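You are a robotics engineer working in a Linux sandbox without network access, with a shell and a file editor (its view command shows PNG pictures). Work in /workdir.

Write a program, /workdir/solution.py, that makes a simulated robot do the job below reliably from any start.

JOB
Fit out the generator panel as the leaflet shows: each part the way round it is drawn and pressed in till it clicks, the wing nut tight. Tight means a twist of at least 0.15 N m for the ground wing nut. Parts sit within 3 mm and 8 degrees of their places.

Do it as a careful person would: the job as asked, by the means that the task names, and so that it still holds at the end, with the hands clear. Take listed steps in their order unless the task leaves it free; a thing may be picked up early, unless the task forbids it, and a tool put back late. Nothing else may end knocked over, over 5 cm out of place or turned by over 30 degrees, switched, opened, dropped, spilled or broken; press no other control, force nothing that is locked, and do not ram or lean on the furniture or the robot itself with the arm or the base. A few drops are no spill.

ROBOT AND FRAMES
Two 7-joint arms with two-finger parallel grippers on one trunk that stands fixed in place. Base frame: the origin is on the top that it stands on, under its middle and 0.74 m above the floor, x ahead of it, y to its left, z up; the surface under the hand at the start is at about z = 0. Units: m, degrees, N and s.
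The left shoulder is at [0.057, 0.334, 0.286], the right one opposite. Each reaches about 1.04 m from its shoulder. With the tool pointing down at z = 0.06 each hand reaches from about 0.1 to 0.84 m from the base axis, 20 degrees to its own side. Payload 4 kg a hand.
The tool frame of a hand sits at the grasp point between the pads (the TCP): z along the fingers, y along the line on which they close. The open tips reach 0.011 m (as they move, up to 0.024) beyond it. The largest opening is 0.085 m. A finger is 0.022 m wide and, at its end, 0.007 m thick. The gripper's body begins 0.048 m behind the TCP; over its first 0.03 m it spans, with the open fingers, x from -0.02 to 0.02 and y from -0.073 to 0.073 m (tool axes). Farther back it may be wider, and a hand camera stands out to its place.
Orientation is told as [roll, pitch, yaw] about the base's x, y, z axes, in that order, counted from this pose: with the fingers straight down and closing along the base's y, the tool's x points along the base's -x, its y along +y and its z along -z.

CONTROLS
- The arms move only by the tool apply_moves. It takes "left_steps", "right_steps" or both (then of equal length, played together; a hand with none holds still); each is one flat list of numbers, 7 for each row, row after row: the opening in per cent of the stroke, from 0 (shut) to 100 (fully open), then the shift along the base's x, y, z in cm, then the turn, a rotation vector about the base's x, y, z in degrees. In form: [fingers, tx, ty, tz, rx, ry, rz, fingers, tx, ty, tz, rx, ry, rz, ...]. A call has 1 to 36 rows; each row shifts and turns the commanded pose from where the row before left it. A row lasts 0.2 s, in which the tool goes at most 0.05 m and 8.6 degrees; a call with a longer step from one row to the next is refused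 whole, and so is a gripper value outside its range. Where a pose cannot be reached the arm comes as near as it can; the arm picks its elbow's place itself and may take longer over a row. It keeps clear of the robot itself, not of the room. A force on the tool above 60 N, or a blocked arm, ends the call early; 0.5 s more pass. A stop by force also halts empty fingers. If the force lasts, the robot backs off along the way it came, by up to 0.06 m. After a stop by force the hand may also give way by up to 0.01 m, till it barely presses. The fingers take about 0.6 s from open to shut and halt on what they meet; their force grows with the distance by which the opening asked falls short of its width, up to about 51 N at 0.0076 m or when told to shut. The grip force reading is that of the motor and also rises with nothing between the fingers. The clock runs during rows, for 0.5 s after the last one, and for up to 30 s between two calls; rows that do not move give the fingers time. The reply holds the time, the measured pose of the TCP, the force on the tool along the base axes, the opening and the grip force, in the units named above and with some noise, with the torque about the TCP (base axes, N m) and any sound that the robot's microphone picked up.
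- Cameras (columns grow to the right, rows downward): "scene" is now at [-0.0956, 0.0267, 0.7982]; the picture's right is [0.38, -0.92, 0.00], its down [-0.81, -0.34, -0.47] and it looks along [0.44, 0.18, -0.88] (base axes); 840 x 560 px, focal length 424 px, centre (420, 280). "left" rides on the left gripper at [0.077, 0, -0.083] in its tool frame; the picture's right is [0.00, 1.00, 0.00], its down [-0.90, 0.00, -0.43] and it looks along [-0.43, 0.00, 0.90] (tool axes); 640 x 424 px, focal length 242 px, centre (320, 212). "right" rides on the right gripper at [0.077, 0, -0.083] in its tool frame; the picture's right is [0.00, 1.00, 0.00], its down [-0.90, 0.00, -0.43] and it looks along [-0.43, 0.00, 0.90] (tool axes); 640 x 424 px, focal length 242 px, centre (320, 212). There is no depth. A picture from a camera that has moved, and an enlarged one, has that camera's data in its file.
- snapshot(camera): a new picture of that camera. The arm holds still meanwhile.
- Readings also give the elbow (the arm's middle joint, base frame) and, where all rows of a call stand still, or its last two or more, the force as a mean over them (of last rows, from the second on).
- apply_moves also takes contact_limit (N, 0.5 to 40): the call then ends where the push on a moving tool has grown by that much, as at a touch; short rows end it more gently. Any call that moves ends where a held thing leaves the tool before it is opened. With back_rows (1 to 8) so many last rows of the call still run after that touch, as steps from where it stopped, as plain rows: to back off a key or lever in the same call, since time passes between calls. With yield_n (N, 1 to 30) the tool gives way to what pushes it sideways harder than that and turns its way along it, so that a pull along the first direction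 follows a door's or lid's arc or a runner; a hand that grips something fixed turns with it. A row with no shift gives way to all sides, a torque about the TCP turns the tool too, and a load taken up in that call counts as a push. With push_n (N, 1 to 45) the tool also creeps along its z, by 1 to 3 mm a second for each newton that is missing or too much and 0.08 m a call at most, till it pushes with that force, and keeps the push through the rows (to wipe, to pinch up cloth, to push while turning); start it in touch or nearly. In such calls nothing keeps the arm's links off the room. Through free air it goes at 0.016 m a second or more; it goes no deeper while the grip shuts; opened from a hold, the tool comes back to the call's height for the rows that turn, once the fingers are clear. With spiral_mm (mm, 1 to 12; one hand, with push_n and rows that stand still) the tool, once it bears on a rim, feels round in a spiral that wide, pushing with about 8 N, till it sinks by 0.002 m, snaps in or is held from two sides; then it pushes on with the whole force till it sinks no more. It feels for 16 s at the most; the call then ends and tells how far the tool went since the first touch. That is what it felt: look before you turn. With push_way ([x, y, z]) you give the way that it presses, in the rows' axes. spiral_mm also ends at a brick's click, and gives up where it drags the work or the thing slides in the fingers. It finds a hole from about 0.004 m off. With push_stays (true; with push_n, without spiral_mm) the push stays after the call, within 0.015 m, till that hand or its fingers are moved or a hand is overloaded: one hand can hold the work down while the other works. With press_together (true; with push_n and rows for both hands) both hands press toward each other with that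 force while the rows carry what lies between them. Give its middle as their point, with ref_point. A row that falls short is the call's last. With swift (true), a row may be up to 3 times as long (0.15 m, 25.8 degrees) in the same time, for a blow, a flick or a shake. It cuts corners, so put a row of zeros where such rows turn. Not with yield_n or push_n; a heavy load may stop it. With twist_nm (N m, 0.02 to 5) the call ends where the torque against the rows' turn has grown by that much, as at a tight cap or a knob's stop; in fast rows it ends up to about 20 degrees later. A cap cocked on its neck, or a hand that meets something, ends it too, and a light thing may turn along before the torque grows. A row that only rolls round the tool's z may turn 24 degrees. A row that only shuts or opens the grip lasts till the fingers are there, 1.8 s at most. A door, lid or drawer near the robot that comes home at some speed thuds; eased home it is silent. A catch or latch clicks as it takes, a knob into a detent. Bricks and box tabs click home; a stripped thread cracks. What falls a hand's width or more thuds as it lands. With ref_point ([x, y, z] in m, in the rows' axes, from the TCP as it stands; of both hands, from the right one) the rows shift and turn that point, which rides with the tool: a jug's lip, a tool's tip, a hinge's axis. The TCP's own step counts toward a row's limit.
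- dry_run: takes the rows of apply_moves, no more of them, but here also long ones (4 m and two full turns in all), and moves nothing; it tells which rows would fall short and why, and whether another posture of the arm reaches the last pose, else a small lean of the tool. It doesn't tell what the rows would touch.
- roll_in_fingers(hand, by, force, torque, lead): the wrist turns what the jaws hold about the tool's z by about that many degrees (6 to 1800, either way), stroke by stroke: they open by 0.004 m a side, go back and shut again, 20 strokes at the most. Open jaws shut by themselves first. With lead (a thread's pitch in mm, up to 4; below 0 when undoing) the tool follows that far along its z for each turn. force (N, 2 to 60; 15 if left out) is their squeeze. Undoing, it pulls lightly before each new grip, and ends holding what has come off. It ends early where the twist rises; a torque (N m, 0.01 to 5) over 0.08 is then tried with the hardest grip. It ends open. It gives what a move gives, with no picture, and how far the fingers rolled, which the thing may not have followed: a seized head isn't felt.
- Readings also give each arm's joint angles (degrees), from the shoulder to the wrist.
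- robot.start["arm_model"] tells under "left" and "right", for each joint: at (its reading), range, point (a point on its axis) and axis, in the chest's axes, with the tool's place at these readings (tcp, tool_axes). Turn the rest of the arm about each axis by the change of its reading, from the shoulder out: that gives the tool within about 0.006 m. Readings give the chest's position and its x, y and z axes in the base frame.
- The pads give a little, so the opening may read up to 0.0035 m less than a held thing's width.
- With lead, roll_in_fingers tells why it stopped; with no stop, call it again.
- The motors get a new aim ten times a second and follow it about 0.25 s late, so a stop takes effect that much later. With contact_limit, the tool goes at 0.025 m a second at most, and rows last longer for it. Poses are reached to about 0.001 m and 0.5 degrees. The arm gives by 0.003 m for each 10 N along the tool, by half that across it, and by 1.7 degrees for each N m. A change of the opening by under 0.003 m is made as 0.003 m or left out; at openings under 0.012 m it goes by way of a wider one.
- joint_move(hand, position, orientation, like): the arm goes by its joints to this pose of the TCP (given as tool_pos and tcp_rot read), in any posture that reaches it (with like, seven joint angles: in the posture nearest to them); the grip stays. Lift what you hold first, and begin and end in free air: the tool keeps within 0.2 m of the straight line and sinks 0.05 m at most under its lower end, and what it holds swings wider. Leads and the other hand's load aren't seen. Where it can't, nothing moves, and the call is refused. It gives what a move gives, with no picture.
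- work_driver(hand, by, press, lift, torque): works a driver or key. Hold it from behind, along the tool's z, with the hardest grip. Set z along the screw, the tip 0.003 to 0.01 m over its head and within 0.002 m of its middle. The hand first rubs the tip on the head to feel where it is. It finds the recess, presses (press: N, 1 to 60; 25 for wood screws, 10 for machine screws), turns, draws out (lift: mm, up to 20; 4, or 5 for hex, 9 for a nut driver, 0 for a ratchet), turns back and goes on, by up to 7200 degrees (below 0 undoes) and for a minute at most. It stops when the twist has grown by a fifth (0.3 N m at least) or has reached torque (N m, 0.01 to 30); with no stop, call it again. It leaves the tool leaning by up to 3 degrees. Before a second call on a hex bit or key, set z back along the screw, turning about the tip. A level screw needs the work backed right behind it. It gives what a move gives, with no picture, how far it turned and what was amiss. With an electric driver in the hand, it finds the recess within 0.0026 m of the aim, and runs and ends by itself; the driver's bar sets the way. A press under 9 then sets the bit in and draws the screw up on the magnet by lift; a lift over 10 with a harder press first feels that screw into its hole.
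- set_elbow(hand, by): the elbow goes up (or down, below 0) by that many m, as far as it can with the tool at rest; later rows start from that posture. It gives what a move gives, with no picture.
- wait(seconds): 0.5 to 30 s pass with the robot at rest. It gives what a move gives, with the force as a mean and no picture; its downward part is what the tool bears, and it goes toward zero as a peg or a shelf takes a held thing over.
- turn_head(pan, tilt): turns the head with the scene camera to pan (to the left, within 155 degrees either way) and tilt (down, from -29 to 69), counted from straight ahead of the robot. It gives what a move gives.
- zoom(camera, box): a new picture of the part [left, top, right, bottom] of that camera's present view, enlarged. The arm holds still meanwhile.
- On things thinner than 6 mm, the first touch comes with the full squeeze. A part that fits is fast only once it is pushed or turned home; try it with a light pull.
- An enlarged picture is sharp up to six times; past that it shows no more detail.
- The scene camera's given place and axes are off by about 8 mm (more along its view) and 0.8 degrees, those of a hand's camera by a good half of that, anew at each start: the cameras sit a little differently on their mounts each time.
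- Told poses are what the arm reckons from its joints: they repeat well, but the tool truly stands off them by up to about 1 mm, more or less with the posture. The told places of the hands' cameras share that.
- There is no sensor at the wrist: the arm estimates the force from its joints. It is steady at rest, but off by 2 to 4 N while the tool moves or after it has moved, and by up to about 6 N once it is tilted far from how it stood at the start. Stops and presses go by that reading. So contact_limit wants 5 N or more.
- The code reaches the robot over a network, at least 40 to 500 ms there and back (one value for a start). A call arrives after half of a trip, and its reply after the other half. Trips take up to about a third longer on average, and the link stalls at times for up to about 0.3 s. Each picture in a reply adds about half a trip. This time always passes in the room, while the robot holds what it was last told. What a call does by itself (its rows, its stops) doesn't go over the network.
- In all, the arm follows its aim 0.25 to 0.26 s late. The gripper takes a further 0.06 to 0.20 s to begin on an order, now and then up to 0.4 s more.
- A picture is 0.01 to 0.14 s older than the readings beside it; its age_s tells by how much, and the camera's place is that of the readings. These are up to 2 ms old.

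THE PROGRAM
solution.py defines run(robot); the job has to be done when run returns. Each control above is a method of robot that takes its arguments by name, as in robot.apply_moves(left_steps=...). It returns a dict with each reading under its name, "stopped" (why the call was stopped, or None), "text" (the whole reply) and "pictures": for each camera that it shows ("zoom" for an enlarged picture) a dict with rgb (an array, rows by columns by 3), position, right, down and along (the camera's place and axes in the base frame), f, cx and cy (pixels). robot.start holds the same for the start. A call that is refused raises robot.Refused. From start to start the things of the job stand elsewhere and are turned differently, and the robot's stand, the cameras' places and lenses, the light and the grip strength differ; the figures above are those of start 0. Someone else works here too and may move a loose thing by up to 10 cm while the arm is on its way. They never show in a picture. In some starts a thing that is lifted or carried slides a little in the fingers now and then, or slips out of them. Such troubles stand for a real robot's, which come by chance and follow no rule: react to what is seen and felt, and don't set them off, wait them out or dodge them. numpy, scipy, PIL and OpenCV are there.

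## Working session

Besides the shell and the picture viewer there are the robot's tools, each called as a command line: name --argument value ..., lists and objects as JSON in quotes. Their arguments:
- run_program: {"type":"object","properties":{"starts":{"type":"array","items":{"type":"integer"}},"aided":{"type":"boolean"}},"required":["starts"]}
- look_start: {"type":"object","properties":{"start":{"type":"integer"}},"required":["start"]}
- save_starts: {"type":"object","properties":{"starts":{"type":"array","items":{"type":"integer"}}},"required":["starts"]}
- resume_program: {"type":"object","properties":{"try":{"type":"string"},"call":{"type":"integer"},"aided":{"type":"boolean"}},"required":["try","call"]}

Start 0 reads:
clock: 0.0
left_tool_pos: [0.2444, 0.7679, 0.2931]
left_tcp_rot: [-0.1, 0.0, 0.0]
left_contact_force: [0.0, 0.0, 0.0]
left_wrist_torque: [0.0, 0.0, 0.0]
left_finger_gap: 0.0851
left_finger_force: 0.1
left_joint angles: [-39.2, 27.4, 45.5, 80.2, -19.5, 80.4, -95.4]
left_elbow: [0.2091, 0.4612, 0.657]
right_tool_pos: [0.3753, 0.0263, 0.2893]
right_tcp_rot: [0.0, 0.0, 0.0]
right_contact_force: [0.0, 0.0, 0.0]
right_wrist_torque: [0.0, 0.0, 0.0]
right_finger_gap: 0.0851
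right_finger_force: 0.0
right_joint angles: [48.4, 23.8, 0.2, 79.5, -0.1, 76.7, 131.7]
right_elbow: [0.1772, -0.207, 0.671]
chest position: [-0.0001, -0.0, 0.2858]
chest axes: [[1.0, -0.0002, 0.0], [0.0002, 1.0, 0.0], [0.0, 0.0, 1.0]]
head pan, tilt: [22.5, 61.6]
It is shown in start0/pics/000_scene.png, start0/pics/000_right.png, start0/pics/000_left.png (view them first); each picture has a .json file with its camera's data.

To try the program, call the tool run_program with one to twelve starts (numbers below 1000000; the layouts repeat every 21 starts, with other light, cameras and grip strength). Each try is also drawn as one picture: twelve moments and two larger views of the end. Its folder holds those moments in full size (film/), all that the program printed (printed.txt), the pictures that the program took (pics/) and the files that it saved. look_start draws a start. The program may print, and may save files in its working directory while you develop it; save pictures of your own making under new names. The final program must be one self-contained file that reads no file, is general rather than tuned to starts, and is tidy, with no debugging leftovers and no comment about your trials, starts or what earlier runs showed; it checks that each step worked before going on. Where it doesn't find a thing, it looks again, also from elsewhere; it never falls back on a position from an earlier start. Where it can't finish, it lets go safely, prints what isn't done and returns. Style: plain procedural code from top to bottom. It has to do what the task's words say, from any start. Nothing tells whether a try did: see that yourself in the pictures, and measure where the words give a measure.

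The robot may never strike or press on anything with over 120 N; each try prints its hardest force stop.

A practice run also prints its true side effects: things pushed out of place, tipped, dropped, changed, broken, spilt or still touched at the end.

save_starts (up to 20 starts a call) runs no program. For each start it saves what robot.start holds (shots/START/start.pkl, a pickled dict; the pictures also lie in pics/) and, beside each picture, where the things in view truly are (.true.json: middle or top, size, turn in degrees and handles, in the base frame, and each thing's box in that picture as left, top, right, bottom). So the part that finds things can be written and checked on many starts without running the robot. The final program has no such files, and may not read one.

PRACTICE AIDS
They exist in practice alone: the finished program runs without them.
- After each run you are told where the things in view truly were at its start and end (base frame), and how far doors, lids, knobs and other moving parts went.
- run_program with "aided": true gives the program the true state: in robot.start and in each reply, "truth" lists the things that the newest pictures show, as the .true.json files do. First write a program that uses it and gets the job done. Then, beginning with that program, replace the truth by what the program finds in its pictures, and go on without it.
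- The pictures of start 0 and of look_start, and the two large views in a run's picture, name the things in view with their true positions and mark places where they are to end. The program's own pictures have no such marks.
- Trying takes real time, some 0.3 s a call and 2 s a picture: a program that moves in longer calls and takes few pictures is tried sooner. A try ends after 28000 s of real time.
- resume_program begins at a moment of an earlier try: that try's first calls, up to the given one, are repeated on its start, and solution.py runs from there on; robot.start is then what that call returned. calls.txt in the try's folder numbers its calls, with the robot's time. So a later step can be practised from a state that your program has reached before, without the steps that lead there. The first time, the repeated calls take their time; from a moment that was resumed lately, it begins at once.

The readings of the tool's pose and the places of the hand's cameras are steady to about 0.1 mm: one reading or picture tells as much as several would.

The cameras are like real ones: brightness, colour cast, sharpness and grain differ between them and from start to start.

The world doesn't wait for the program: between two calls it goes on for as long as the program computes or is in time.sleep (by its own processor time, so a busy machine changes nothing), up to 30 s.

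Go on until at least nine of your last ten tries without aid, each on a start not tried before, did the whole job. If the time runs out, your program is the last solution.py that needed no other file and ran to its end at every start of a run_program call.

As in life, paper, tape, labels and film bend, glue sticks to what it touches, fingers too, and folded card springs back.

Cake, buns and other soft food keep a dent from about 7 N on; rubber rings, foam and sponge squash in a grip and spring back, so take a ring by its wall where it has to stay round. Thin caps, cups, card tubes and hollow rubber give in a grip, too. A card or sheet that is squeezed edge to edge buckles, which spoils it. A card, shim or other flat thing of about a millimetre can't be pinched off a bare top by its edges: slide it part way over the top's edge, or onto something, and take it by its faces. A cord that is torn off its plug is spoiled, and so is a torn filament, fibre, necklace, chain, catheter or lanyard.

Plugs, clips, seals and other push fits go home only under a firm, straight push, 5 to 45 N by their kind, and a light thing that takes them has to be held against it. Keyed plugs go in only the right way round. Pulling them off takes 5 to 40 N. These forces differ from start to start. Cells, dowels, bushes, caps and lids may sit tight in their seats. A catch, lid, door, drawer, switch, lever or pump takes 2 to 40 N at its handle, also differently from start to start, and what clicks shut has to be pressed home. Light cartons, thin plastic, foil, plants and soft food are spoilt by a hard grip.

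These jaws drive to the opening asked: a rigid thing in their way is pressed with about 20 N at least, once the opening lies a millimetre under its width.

```bash
cd /workdir; ls -laR . | head -50; cat start0/pics/*.json; nproc; free -g; python3 -V
```

```text
.:
total 16
drwxr-xr-x  4 agent agent 4096 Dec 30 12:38 .
drwxr-xr-x 22 root  root  4096 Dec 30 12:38 ..
drwxr-xr-x  2 agent agent 4096 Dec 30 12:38 pics
drwxr-xr-x  3 agent agent 4096 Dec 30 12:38 start0

./pics:
total 8
drwxr-xr-x 2 agent agent 4096 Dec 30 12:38 .
drwxr-xr-x 4 agent agent 4096 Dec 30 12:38 ..

./start0:
total 12
drwxr-xr-x 3 agent agent 4096 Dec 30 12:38 .
drwxr-xr-x 4 agent agent 4096 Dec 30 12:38 ..
drwxr-xr-x 2 agent agent 4096 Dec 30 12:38 pics

./start0/pics:
total 1480
drwxr-xr-x 2 agent agent   4096 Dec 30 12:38 .
drwxr-xr-x 3 agent agent   4096 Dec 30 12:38 ..
-rw-r--r-- 1 agent agent    196 Jan  1  1970 000_left.json
-rw-r--r-- 1 agent agent 392677 Jan  1  1970 000_left.png
-rw-r--r-- 1 agent agent    193 Jan  1  1970 000_right.json
-rw-r--r-- 1 agent agent 396008 Jan  1  1970 000_right.png
-rw-r--r-- 1 agent agent    194 Jan  1  1970 000_scene.json
-rw-r--r-- 1 agent agent 703194 Jan  1  1970 000_scene.png
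{"position": [0.1674, 0.7672, 0.3763], "right": [0.0012, 1.0, -0.0002], "down": [0.9025, -0.001, 0.4306], "along": [0.4306, -0.0006, -0.9025], "f": 241.8, "cx": 320.0, "cy": 212.0, "age_s": 0.106}{"position": [0.2993, 0.026, 0.3734], "right": [0.0019, 1.0, 0.0012], "down": [0.9027, -0.0023, 0.4302], "along": [0.4302, 0.0002, -0.9027], "f": 241.8, "cx": 320.0, "cy": 212.0, "age_s": 0.13}{"position": [-0.0956, 0.0267, 0.7982], "right": [0.383, -0.9237, 0.0], "down": [-0.8129, -0.337, -0.475], "along": [0.4387, 0.1819, -0.88], "f": 423.7, "cx": 420.0, "cy": 280.0, "age_s": 0.128}2
               total        used        free      shared  buff/cache   available
Mem:               3           0           3           0           0           3
Swap:              0           0           0
Python 3.13.15
```

View /workdir/start0/pics/000_scene.png

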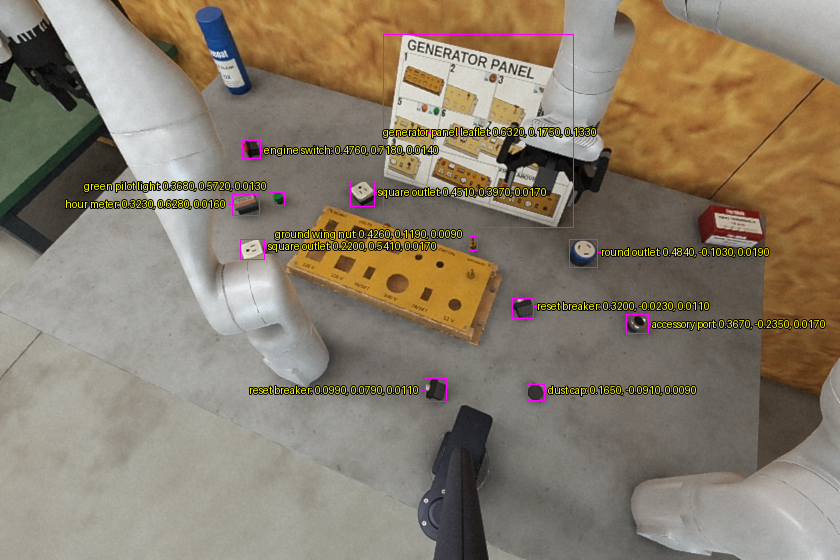

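View /workdir/start0/pics/000_right.png

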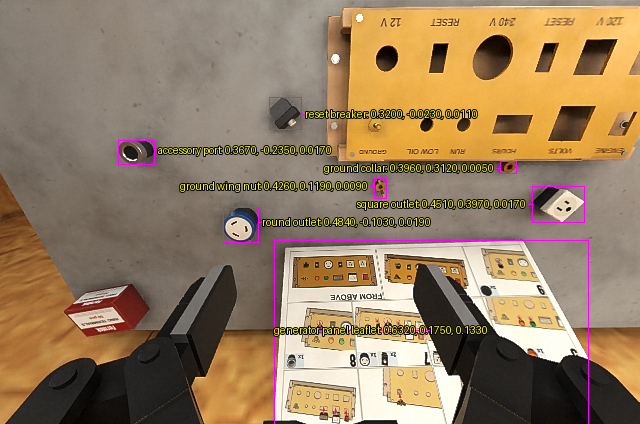

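View /workdir/start0/pics/000_left.png

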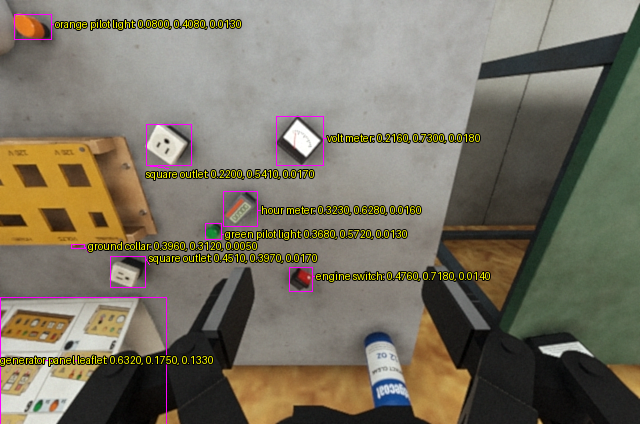

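save_starts --starts '[0,1,2,3,4,5,6,7,8,9,10,11,12,13,14,15,16,17,18,19]'

```text
shots/0: start.pkl, pics/000_scene.true.json, pics/000_right.true.json, pics/000_left.true.json
shots/1: start.pkl, pics/000_scene.true.json, pics/000_right.true.json, pics/000_left.true.json
shots/2: start.pkl, pics/000_scene.true.json, pics/000_right.true.json, pics/000_left.true.json
shots/3: start.pkl, pics/000_scene.true.json, pics/000_right.true.json, pics/000_left.true.json
shots/4: start.pkl, pics/000_scene.true.json, pics/000_right.true.json, pics/000_left.true.json
shots/5: start.pkl, pics/000_scene.true.json, pics/000_right.true.json, pics/000_left.true.json
shots/6: start.pkl, pics/000_scene.true.json, pics/000_right.true.json, pics/000_left.true.json
shots/7: start.pkl, pics/000_scene.true.json, pics/000_right.true.json, pics/000_left.true.json
shots/8: start.pkl, pics/000_scene.true.json, pics/000_right.true.json, pics/000_left.true.json
shots/9: start.pkl, pics/000_scene.true.json, pics/000_right.true.json, pics/000_left.true.json
shots/10: start.pkl, pics/000_scene.true.json, pics/000_right.true.json, pics/000_left.true.json
shots/11: start.pkl, pics/000_scene.true.json, pics/000_right.true.json, pics/000_left.true.json
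shots/12: start.pkl, pics/000_scene.true.json, pics/000_right.true.json, pics/000_left.true.json
shots/13: start.pkl, pics/000_scene.true.json, pics/000_right.true.json, pics/000_left.true.json
shots/14: start.pkl, pics/000_scene.true.json, pics/000_right.true.json, pics/000_left.true.json
shots/15: start.pkl, pics/000_scene.true.json, pics/000_right.true.json, pics/000_left.true.json
shots/16: start.pkl, pics/000_scene.true.json, pics/000_right.true.json, pics/000_left.true.json
shots/17: start.pkl, pics/000_scene.true.json, pics/000_right.true.json, pics/000_left.true.json
shots/18: start.pkl, pics/000_scene.true.json, pics/000_right.true.json, pics/000_left.true.json
shots/19: start.pkl, pics/000_scene.true.json, pics/000_right.true.json, pics/000_left.true.json
```

look_start --start 1

```text
clock: 0.0
left_tool_pos: [0.432, 0.1579, 0.3187]
left_tcp_rot: [0.0, 0.0, 0.0]
left_contact_force: [0.0, 0.0, 0.0]
left_wrist_torque: [0.0, 0.0, 0.0]
left_finger_gap: 0.0853
left_finger_force: 0.1
left_joint angles: [-10.0, 20.5, -49.2, 86.8, 15.6, 79.9, 139.9]
left_elbow: [0.199, 0.3621, 0.6821]
right_tool_pos: [0.4077, -0.2121, 0.3482]
right_tcp_rot: [0.0, 0.0, 0.1]
right_contact_force: [0.0, 0.0, 0.0]
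right_wrist_torque: [0.0, 0.0, 0.0]
right_finger_gap: 0.0853
right_finger_force: 0.0
right_joint angles: [-22.7, 12.9, -51.7, 89.4, 10.2, 82.6, 150.5]
right_elbow: [0.139, -0.372, 0.697]
chest position: [0.0, 0.0001, 0.286]
chest axes: [[1.0, 0.0, 0.0], [0.0, 1.0, 0.0], [0.0, 0.0, 1.0]]
head pan, tilt: [-20.4, 61.2]
pictures: runs/002_start1/pics/000_scene.png, runs/002_start1/pics/000_right.png, runs/002_start1/pics/000_left.png
```

```bash
cd /workdir; ls -R shots/0; cat shots/0/pics/*.true.json; python3 -c "
import pickle
d=pickle.load(open('shots/0/start.pkl','rb'))
for k,v in d.items():
    if k=='pictures':
        for c,p in v.items(): print(c,{a:(b if a!='rgb' else b.shape) for a,b in p.items()})
    else: print(k,repr(v))
"; pip list 2>/dev/null
```

```text
shots/0:
pics
start.pkl

shots/0/pics:
000_left.json
000_left.png
000_left.true.json
000_right.json
000_right.png
000_right.true.json
000_scene.json
000_scene.png
000_scene.true.json
{"time_s": 0.0, "things": [{"name": "ground collar", "centre": [0.396, 0.312, 0.005], "size": [0.018, 0.017, 0.009], "yaw": 140.0, "tilt": 0, "foot_top_z": [0.0, 0.009], "box": [71, 244, 84, 248]}, {"name": "square outlet", "centre": [0.451, 0.397, 0.017], "size": [0.04, 0.04, 0.033], "yaw": 151.0, "tilt": 0, "foot_top_z": [0.0, 0.033], "box": [110, 256, 145, 287]}, {"name": "square outlet", "centre": [0.22, 0.541, 0.017], "size": [0.04, 0.04, 0.033], "yaw": -132.0, "tilt": 0, "foot_top_z": [0.0, 0.033], "box": [146, 124, 191, 165]}, {"name": "reset breaker", "centre": [0.32, -0.023, 0.011], "size": [0.022, 0.034, 0.035], "yaw": -141.0, "tilt": 79, "foot_top_z": [-0.003, 0.025]}, {"name": "reset breaker", "centre": [0.099, 0.079, 0.011], "size": [0.022, 0.034, 0.035], "yaw": -85.0, "tilt": 79, "foot_top_z": [-0.003, 0.025]}, {"name":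 "round outlet", "centre": [0.484, -0.103, 0.019], "size": [0.05, 0.05, 0.037], "yaw": -1.0, "tilt": 0, "foot_top_z": [0.0, 0.037]}, {"name": "accessory port", "centre": [0.367, -0.235, 0.017], "size": [0.031, 0.031, 0.033], "yaw": 137.0, "tilt": 0, "foot_top_z": [0.0, 0.033]}, {"name": "engine switch", "centre": [0.476, 0.718, 0.014], "size": [0.028, 0.034, 0.035], "yaw": -45.0, "tilt": 79, "foot_top_z": [-0.003, 0.031], "box": [289, 267, 312, 291]}, {"name": "volt meter", "centre": [0.216, 0.73, 0.018], "size": [0.048, 0.048, 0.035], "yaw": 48.0, "tilt": 0, "foot_top_z": [0.0, 0.035], "box": [276, 116, 323, 165]}, {"name": "hour meter", "centre": [0.323, 0.628, 0.016], "size": [0.05, 0.028, 0.031], "yaw": -46.0, "tilt": 0, "foot_top_z": [0.0, 0.031], "box": [223, 191, 257, 226]}, {"name": "green pilot light", "centre": [0.368, 0.572, 0.013], "size": [0.022, 0.022, 0.025], "yaw": -13.0, "tilt": 0, "foot_top_z": [0.0, 0.025], "box": [205, 223, 221, 239]}, {"name": "orange pilot light", "centre": [0.08, 0.408, 0.013], "size": [0.022, 0.022, 0.025], "yaw": -46.0, "tilt": 0, "foot_top_z": [0.0, 0.025], "box": [14, 14, 51, 39]}, {"name": "dust cap", "centre": [0.165, -0.091, 0.009], "size": [0.027, 0.027, 0.018], "yaw": 171.0, "tilt": 0, "foot_top_z": [0.0, 0.018]}, {"name": "ground wing nut", "centre": [0.426, 0.119, 0.009], "size": [0.034, 0.017, 0.017], "yaw": 21.0, "tilt": 0, "foot_top_z": [0.0, 0.017]}, {"name": "generator panel leaflet", "centre": [0.632, 0.175, 0.133], "size": [0.42, 0.193, 0.265], "yaw": -88.0, "tilt": 0, "foot_top_z": [0.0, 0.265], "box": [0, 297, 166, 424]}]}{"time_s": 0.0, "things": [{"name": "ground collar", "centre": [0.396, 0.312, 0.005], "size": [0.018, 0.017, 0.009], "yaw": 140.0, "tilt": 0, "foot_top_z": [0.0, 0.009], "box": [500, 161, 516,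 173]}, {"name": "square outlet", "centre": [0.451, 0.397, 0.017], "size": [0.04, 0.04, 0.033], "yaw": 151.0, "tilt": 0, "foot_top_z": [0.0, 0.033], "box": [532, 186, 584, 222]}, {"name": "square outlet", "centre": [0.22, 0.541, 0.017], "size": [0.04, 0.04, 0.033], "yaw": -132.0, "tilt": 0, "foot_top_z": [0.0, 0.033]}, {"name": "reset breaker", "centre": [0.32, -0.023, 0.011], "size": [0.022, 0.034, 0.035], "yaw": -141.0, "tilt": 79, "foot_top_z": [-0.003, 0.025], "box": [269, 97, 301, 129]}, {"name": "reset breaker", "centre": [0.099, 0.079, 0.011], "size": [0.022, 0.034, 0.035], "yaw": -85.0, "tilt": 79, "foot_top_z": [-0.003, 0.025]}, {"name": "round outlet", "centre": [0.484, -0.103, 0.019], "size": [0.05, 0.05, 0.037], "yaw": -1.0, "tilt": 0, "foot_top_z": [0.0, 0.037], "box": [223, 207, 258, 242]}, {"name": "accessory port", "centre": [0.367, -0.235, 0.017], "size": [0.031, 0.031, 0.033], "yaw": 137.0, "tilt": 0, "foot_top_z": [0.0, 0.033], "box": [118, 140, 154, 164]}, {"name": "engine switch", "centre": [0.476, 0.718, 0.014], "size": [0.028, 0.034, 0.035], "yaw": -45.0, "tilt": 79, "foot_top_z": [-0.003, 0.031]}, {"name": "volt meter", "centre": [0.216, 0.73, 0.018], "size": [0.048, 0.048, 0.035], "yaw": 48.0, "tilt": 0, "foot_top_z": [0.0, 0.035]}, {"name": "hour meter", "centre": [0.323, 0.628, 0.016], "size": [0.05, 0.028, 0.031], "yaw": -46.0, "tilt": 0, "foot_top_z": [0.0, 0.031]}, {"name": "green pilot light", "centre": [0.368, 0.572, 0.013], "size": [0.022, 0.022, 0.025], "yaw": -13.0, "tilt": 0, "foot_top_z": [0.0, 0.025]}, {"name": "orange pilot light", "centre": [0.08, 0.408, 0.013], "size": [0.022, 0.022, 0.025], "yaw": -46.0, "tilt": 0, "foot_top_z": [0.0, 0.025]}, {"name": "dust cap", "centre": [0.165, -0.091, 0.009], "size": [0.027, 0.027, 0.018], "yaw":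 171.0, "tilt": 0, "foot_top_z": [0.0, 0.018]}, {"name": "ground wing nut", "centre": [0.426, 0.119, 0.009], "size": [0.034, 0.017, 0.017], "yaw": 21.0, "tilt": 0, "foot_top_z": [0.0, 0.017], "box": [374, 178, 386, 198]}, {"name": "generator panel leaflet", "centre": [0.632, 0.175, 0.133], "size": [0.42, 0.193, 0.265], "yaw": -88.0, "tilt": 0, "foot_top_z": [0.0, 0.265], "box": [274, 240, 588, 424]}]}{"time_s": 0.0, "things": [{"name": "ground collar", "centre": [0.396, 0.312, 0.005], "size": [0.018, 0.017, 0.009], "yaw": 140.0, "tilt": 0, "foot_top_z": [0.0, 0.009]}, {"name": "square outlet", "centre": [0.451, 0.397, 0.017], "size": [0.04, 0.04, 0.033], "yaw": 151.0, "tilt": 0, "foot_top_z": [0.0, 0.033], "box": [350, 181, 374, 206]}, {"name": "square outlet", "centre": [0.22, 0.541, 0.017], "size": [0.04, 0.04, 0.033], "yaw": -132.0, "tilt": 0, "foot_top_z": [0.0, 0.033], "box": [240, 239, 264, 259]}, {"name": "reset breaker", "centre": [0.32, -0.023, 0.011], "size": [0.022, 0.034, 0.035], "yaw": -141.0, "tilt": 79, "foot_top_z": [-0.003, 0.025], "box": [512, 298, 533, 318]}, {"name": "reset breaker", "centre": [0.099, 0.079, 0.011], "size": [0.022, 0.034, 0.035], "yaw": -85.0, "tilt": 79, "foot_top_z": [-0.003, 0.025], "box": [425, 378, 446, 401]}, {"name": "round outlet", "centre": [0.484, -0.103, 0.019], "size": [0.05, 0.05, 0.037], "yaw": -1.0, "tilt": 0, "foot_top_z": [0.0, 0.037], "box": [569, 239, 597, 267]}, {"name": "accessory port", "centre": [0.367, -0.235, 0.017], "size": [0.031, 0.031, 0.033], "yaw": 137.0, "tilt": 0, "foot_top_z": [0.0, 0.033], "box": [626, 314, 648, 333]}, {"name": "engine switch", "centre": [0.476, 0.718, 0.014], "size": [0.028, 0.034, 0.035], "yaw": -45.0, "tilt": 79, "foot_top_z": [-0.003, 0.031], "box": [242, 140, 260, 158]}, {"name":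 "volt meter", "centre": [0.216, 0.73, 0.018], "size": [0.048, 0.048, 0.035], "yaw": 48.0, "tilt": 0, "foot_top_z": [0.0, 0.035]}, {"name": "hour meter", "centre": [0.323, 0.628, 0.016], "size": [0.05, 0.028, 0.031], "yaw": -46.0, "tilt": 0, "foot_top_z": [0.0, 0.031], "box": [232, 194, 259, 215]}, {"name": "green pilot light", "centre": [0.368, 0.572, 0.013], "size": [0.022, 0.022, 0.025], "yaw": -13.0, "tilt": 0, "foot_top_z": [0.0, 0.025], "box": [273, 192, 284, 205]}, {"name": "orange pilot light", "centre": [0.08, 0.408, 0.013], "size": [0.022, 0.022, 0.025], "yaw": -46.0, "tilt": 0, "foot_top_z": [0.0, 0.025]}, {"name": "dust cap", "centre": [0.165, -0.091, 0.009], "size": [0.027, 0.027, 0.018], "yaw": 171.0, "tilt": 0, "foot_top_z": [0.0, 0.018], "box": [527, 384, 544, 400]}, {"name": "ground wing nut", "centre": [0.426, 0.119, 0.009], "size": [0.034, 0.017, 0.017], "yaw": 21.0, "tilt": 0, "foot_top_z": [0.0, 0.017], "box": [469, 236, 477, 250]}, {"name": "generator panel leaflet", "centre": [0.632, 0.175, 0.133], "size": [0.42, 0.193, 0.265], "yaw": -88.0, "tilt": 0, "foot_top_z": [0.0, 0.265], "box": [383, 34, 573, 227]}]}stopped None
text 'clock: 0.0\nleft_tool_pos: [0.2444, 0.7679, 0.2931]\nleft_tcp_rot: [-0.1, 0.0, 0.0]\nleft_contact_force: [0.0, 0.0, 0.0]\nleft_wrist_torque: [0.0, 0.0, 0.0]\nleft_finger_gap: 0.0851\nleft_finger_force: 0.1\nleft_joint angles: [-39.2, 27.4, 45.5, 80.2, -19.5, 80.4, -95.4]\nleft_elbow: [0.2091, 0.4612, 0.657]\nright_tool_pos: [0.3753, 0.0263, 0.2893]\nright_tcp_rot: [0.0, 0.0, 0.0]\nright_contact_force: [0.0, 0.0, 0.0]\nright_wrist_torque: [0.0, 0.0, 0.0]\nright_finger_gap: 0.0851\nright_finger_force: 0.0\nright_joint angles: [48.4, 23.8, 0.2, 79.5, -0.1, 76.7, 131.7]\nright_elbow: [0.1772, -0.207, 0.671]\nchest position: [-0.0001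, -0.0, 0.2858]\nchest axes: [[1.0, -0.0002, 0.0], [0.0002, 1.0, 0.0], [0.0, 0.0, 1.0]]\nhead pan, tilt: [22.5, 61.6]'
clock 0.0
left_tool_pos [0.2444, 0.7679, 0.2931]
left_tcp_rot [-0.1, 0.0, 0.0]
left_contact_force [0.0, 0.0, 0.0]
left_wrist_torque [0.0, 0.0, 0.0]
left_finger_gap 0.0851
left_finger_force 0.1
left_joint angles [-39.2, 27.4, 45.5, 80.2, -19.5, 80.4, -95.4]
left_elbow [0.2091, 0.4612, 0.657]
right_tool_pos [0.3753, 0.0263, 0.2893]
right_tcp_rot [0.0, 0.0, 0.0]
right_contact_force [0.0, 0.0, 0.0]
right_wrist_torque [0.0, 0.0, 0.0]
right_finger_gap 0.0851
right_finger_force 0.0
right_joint angles [48.4, 23.8, 0.2, 79.5, -0.1, 76.7, 131.7]
right_elbow [0.1772, -0.207, 0.671]
chest position [-0.0001, -0.0, 0.2858]
chest axes [[1.0, -0.0002, 0.0], [0.0002, 1.0, 0.0], [0.0, 0.0, 1.0]]
head pan, tilt [22.5, 61.6]
scene {'position': array([-0.0956,  0.0267,  0.7982]), 'right': array([ 0.383 , -0.9237,  0.    ]), 'down': array([-0.8129, -0.337 , -0.475 ]), 'along': array([ 0.4387,  0.1819, -0.88  ]), 'f': 423.7, 'cx': 420.0, 'cy': 280.0, 'age_s': 0.128, 'rgb': (560, 840, 3)}
right {'position': array([0.2993, 0.026 , 0.3734]), 'right': array([0.0019, 1.    , 0.0012]), 'down': array([ 0.9027, -0.0023,  0.4302]), 'along': array([ 4.302e-01,  2.000e-04, -9.027e-01]), 'f': 241.8, 'cx': 320.0, 'cy': 212.0, 'age_s': 0.13, 'rgb': (424, 640, 3)}
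left {'position': array([0.1674, 0.7672, 0.3763]), 'right': array([ 1.2e-03,  1.0e+00, -2.0e-04]), 'down': array([ 0.9025, -0.001 ,  0.4306]), 'along': array([ 4.306e-01, -6.000e-04, -9.025e-01]), 'f': 241.8, 'cx': 320.0, 'cy': 212.0, 'age_s': 0.106, 'rgb': (424, 640, 3)}
arm_model {'left': {'at': [-39.18, 27.42, 45.48, 80.2, -19.49, 80.43, -95.36], 'range': [[-175.0, 175.0], [-126.0, 126.0], [-175.0, 175.0], [2.0, 145.0], [-175.0, 175.0], [-117.0, 117.0], [-175.0, 175.0]], 'point': [[0.06, 0.33, -0.1283], [0.0566, 0.3342, 0.0], [0.1277, 0.4003, 0.1868], [0.2087, 0.4606, 0.3714], [0.2339, 0.6643, 0.3345], [0.2439, 0.7683, 0.3168], [0.2441, 0.7681, 0.1493]], 'axis': [[0.0, 0.0, -1.0], [-0.6318, 0.7751, 0.0], [0.357, 0.291, 0.8876], [-0.9336, 0.1437, 0.3284], [0.0923, 0.9816, -0.1671], [-0.9956, 0.0935, -0.0007], [0.0006, -0.001, -1.0]], 'slides': [False, False, False, False, False, False, False], 'tcp': [0.2442, 0.768, 0.0073], 'tool_axes': [[-1.0, 0.0001, -0.0006], [0.0001, 1.0, -0.001], [0.0006, -0.001, -1.0]]}, 'right': {'at': [48.44, 23.78, 0.19, 79.45, -0.09, 76.73, 131.73], 'range': [[-175.0, 175.0], [-126.0, 126.0], [-175.0, 175.0], [2.0, 145.0], [-175.0, 175.0], [-117.0, 117.0], [-175.0, 175.0]], 'point': [[0.06, -0.33, -0.1283], [0.064, -0.3336, 0.0], [0.1251, -0.2743, 0.1925], [0.1766, -0.2066, 0.3851], [0.3069, -0.051, 0.3373], [0.3755, 0.0261, 0.3131], [0.3754, 0.0263, 0.1456]], 'axis': [[0.0, 0.0, 1.0], [-0.7483, 0.6634, 0.0], [-0.2675, -0.3018, -0.9151], [-0.7463, 0.6656, -0.0013], [-0.6482, -0.7263, 0.2289], [-0.746, 0.6659, 0.0002], [-0.0002, -0.0006, 1.0]], 'slides': [False, False, False, False, False, False, False], 'tcp': [0.3754, 0.0264, 0.0036], 'tool_axes': [[-1.0, 0.0004, -0.0002], [0.0004, 1.0, 0.0006], [0.0002, 0.0006, -1.0]]}}
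```

View /workdir/runs/002_start1/pics/000_scene.png

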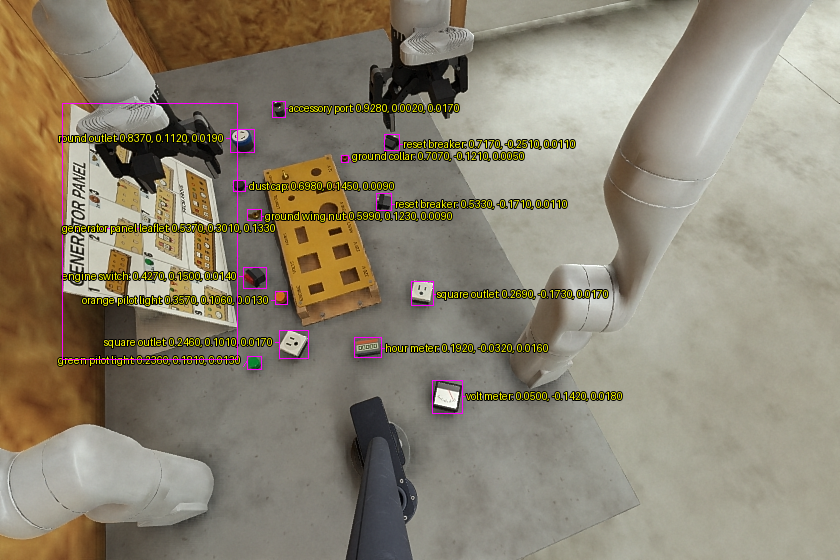

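save_starts --starts '[20,21,22,23,24,25,26,27,28,29,30,31,32,33,34,35,36,37,38,39]'

```text
shots/20: start.pkl, pics/000_scene.true.json, pics/000_right.true.json, pics/000_left.true.json
shots/21: start.pkl, pics/000_scene.true.json, pics/000_right.true.json, pics/000_left.true.json
shots/22: start.pkl, pics/000_scene.true.json, pics/000_right.true.json, pics/000_left.true.json
shots/23: start.pkl, pics/000_scene.true.json, pics/000_right.true.json, pics/000_left.true.json
shots/24: start.pkl, pics/000_scene.true.json, pics/000_right.true.json, pics/000_left.true.json
shots/25: start.pkl, pics/000_scene.true.json, pics/000_right.true.json, pics/000_left.true.json
shots/26: start.pkl, pics/000_scene.true.json, pics/000_right.true.json, pics/000_left.true.json
shots/27: start.pkl, pics/000_scene.true.json, pics/000_right.true.json, pics/000_left.true.json
shots/28: start.pkl, pics/000_scene.true.json, pics/000_right.true.json, pics/000_left.true.json
shots/29: start.pkl, pics/000_scene.true.json, pics/000_right.true.json, pics/000_left.true.json
shots/30: start.pkl, pics/000_scene.true.json, pics/000_right.true.json, pics/000_left.true.json
shots/31: start.pkl, pics/000_scene.true.json, pics/000_right.true.json, pics/000_left.true.json
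shots/32: start.pkl, pics/000_scene.true.json, pics/000_right.true.json, pics/000_left.true.json
shots/33: start.pkl, pics/000_scene.true.json, pics/000_right.true.json, pics/000_left.true.json
shots/34: start.pkl, pics/000_scene.true.json, pics/000_right.true.json, pics/000_left.true.json
shots/35: start.pkl, pics/000_scene.true.json, pics/000_right.true.json, pics/000_left.true.json
shots/36: start.pkl, pics/000_scene.true.json, pics/000_right.true.json, pics/000_left.true.json
shots/37: start.pkl, pics/000_scene.true.json, pics/000_right.true.json, pics/000_left.true.json
shots/38: start.pkl, pics/000_scene.true.json, pics/000_right.true.json, pics/000_left.true.json
shots/39: start.pkl, pics/000_scene.true.json, pics/000_right.true.json, pics/000_left.true.json
```

```bash
cd /workdir; mkdir -p dev tmp; cat > dev/mont.py <<'E'
import sys, cv2, numpy as np
def mont(files, cols, w, out, labels=None):
    ims=[]
    for i,f in enumerate(files):
        im=cv2.imread(f) if isinstance(f,str) else f
        h=int(im.shape[0]*w/im.shape[1]); im=cv2.resize(im,(w,h),interpolation=cv2.INTER_AREA if im.shape[1]>w else cv2.INTER_CUBIC)
        cv2.putText(im,str(labels[i] if labels else (f[-22:] if isinstance(f,str) else i)),(3,14),0,0.5,(0,0,255),1)
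        ims.append(im)
    h=max(i.shape[0] for i in ims)
    ims=[np.pad(i,((0,h-i.shape[0]),(0,0),(0,0))) for i in ims]
    while len(ims)%cols: ims.append(np.zeros_like(ims[0]))
    cv2.imwrite(out,np.vstack([np.hstack(ims[i:i+cols]) for i in range(0,len(ims),cols)]))
if __name__=='__main__':
    mont(sys.argv[4:],int(sys.argv[2]),int(sys.argv[3]),sys.argv[1])
E
python3 - <<'E'
import sys; sys.path.insert(0,'dev')
from mont import mont
mont([f'shots/{i}/pics/000_scene.png' for i in range(0,12)],3,640,'tmp/m1.png',list(range(12)))
mont([f'shots/{i}/pics/000_scene.png' for i in range(12,20)],3,640,'tmp/m2.png',list(range(12,20)))
E
python3 -c "import cv2,scipy,numpy;print(cv2.__version__,scipy.__version__,numpy.__version__)"; python3 -c "import matplotlib"; python3 -c "import sklearn"; python3 -c "import torch"; which gcc cc g++
```

```text
4.12.0 1.16.1 2.3.5Traceback (most recent call last):
  File "<string>", line 1, in <module>
    import matplotlib
ModuleNotFoundError: No module named 'matplotlib'
Traceback (most recent call last):
  File "<string>", line 1, in <module>
    import sklearn
ModuleNotFoundError: No module named 'sklearn'
Traceback (most recent call last):
  File "<string>", line 1, in <module>
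    import torch
ModuleNotFoundError: No module named 'torch'
which: no gcc in (/usr/local/sbin:/usr/local/bin:/usr/sbin:/usr/bin:/sbin:/bin)
which: no cc in (/usr/local/sbin:/usr/local/bin:/usr/sbin:/usr/bin:/sbin:/bin)
which: no g++ in (/usr/local/sbin:/usr/local/bin:/usr/sbin:/usr/bin:/sbin:/bin)
```

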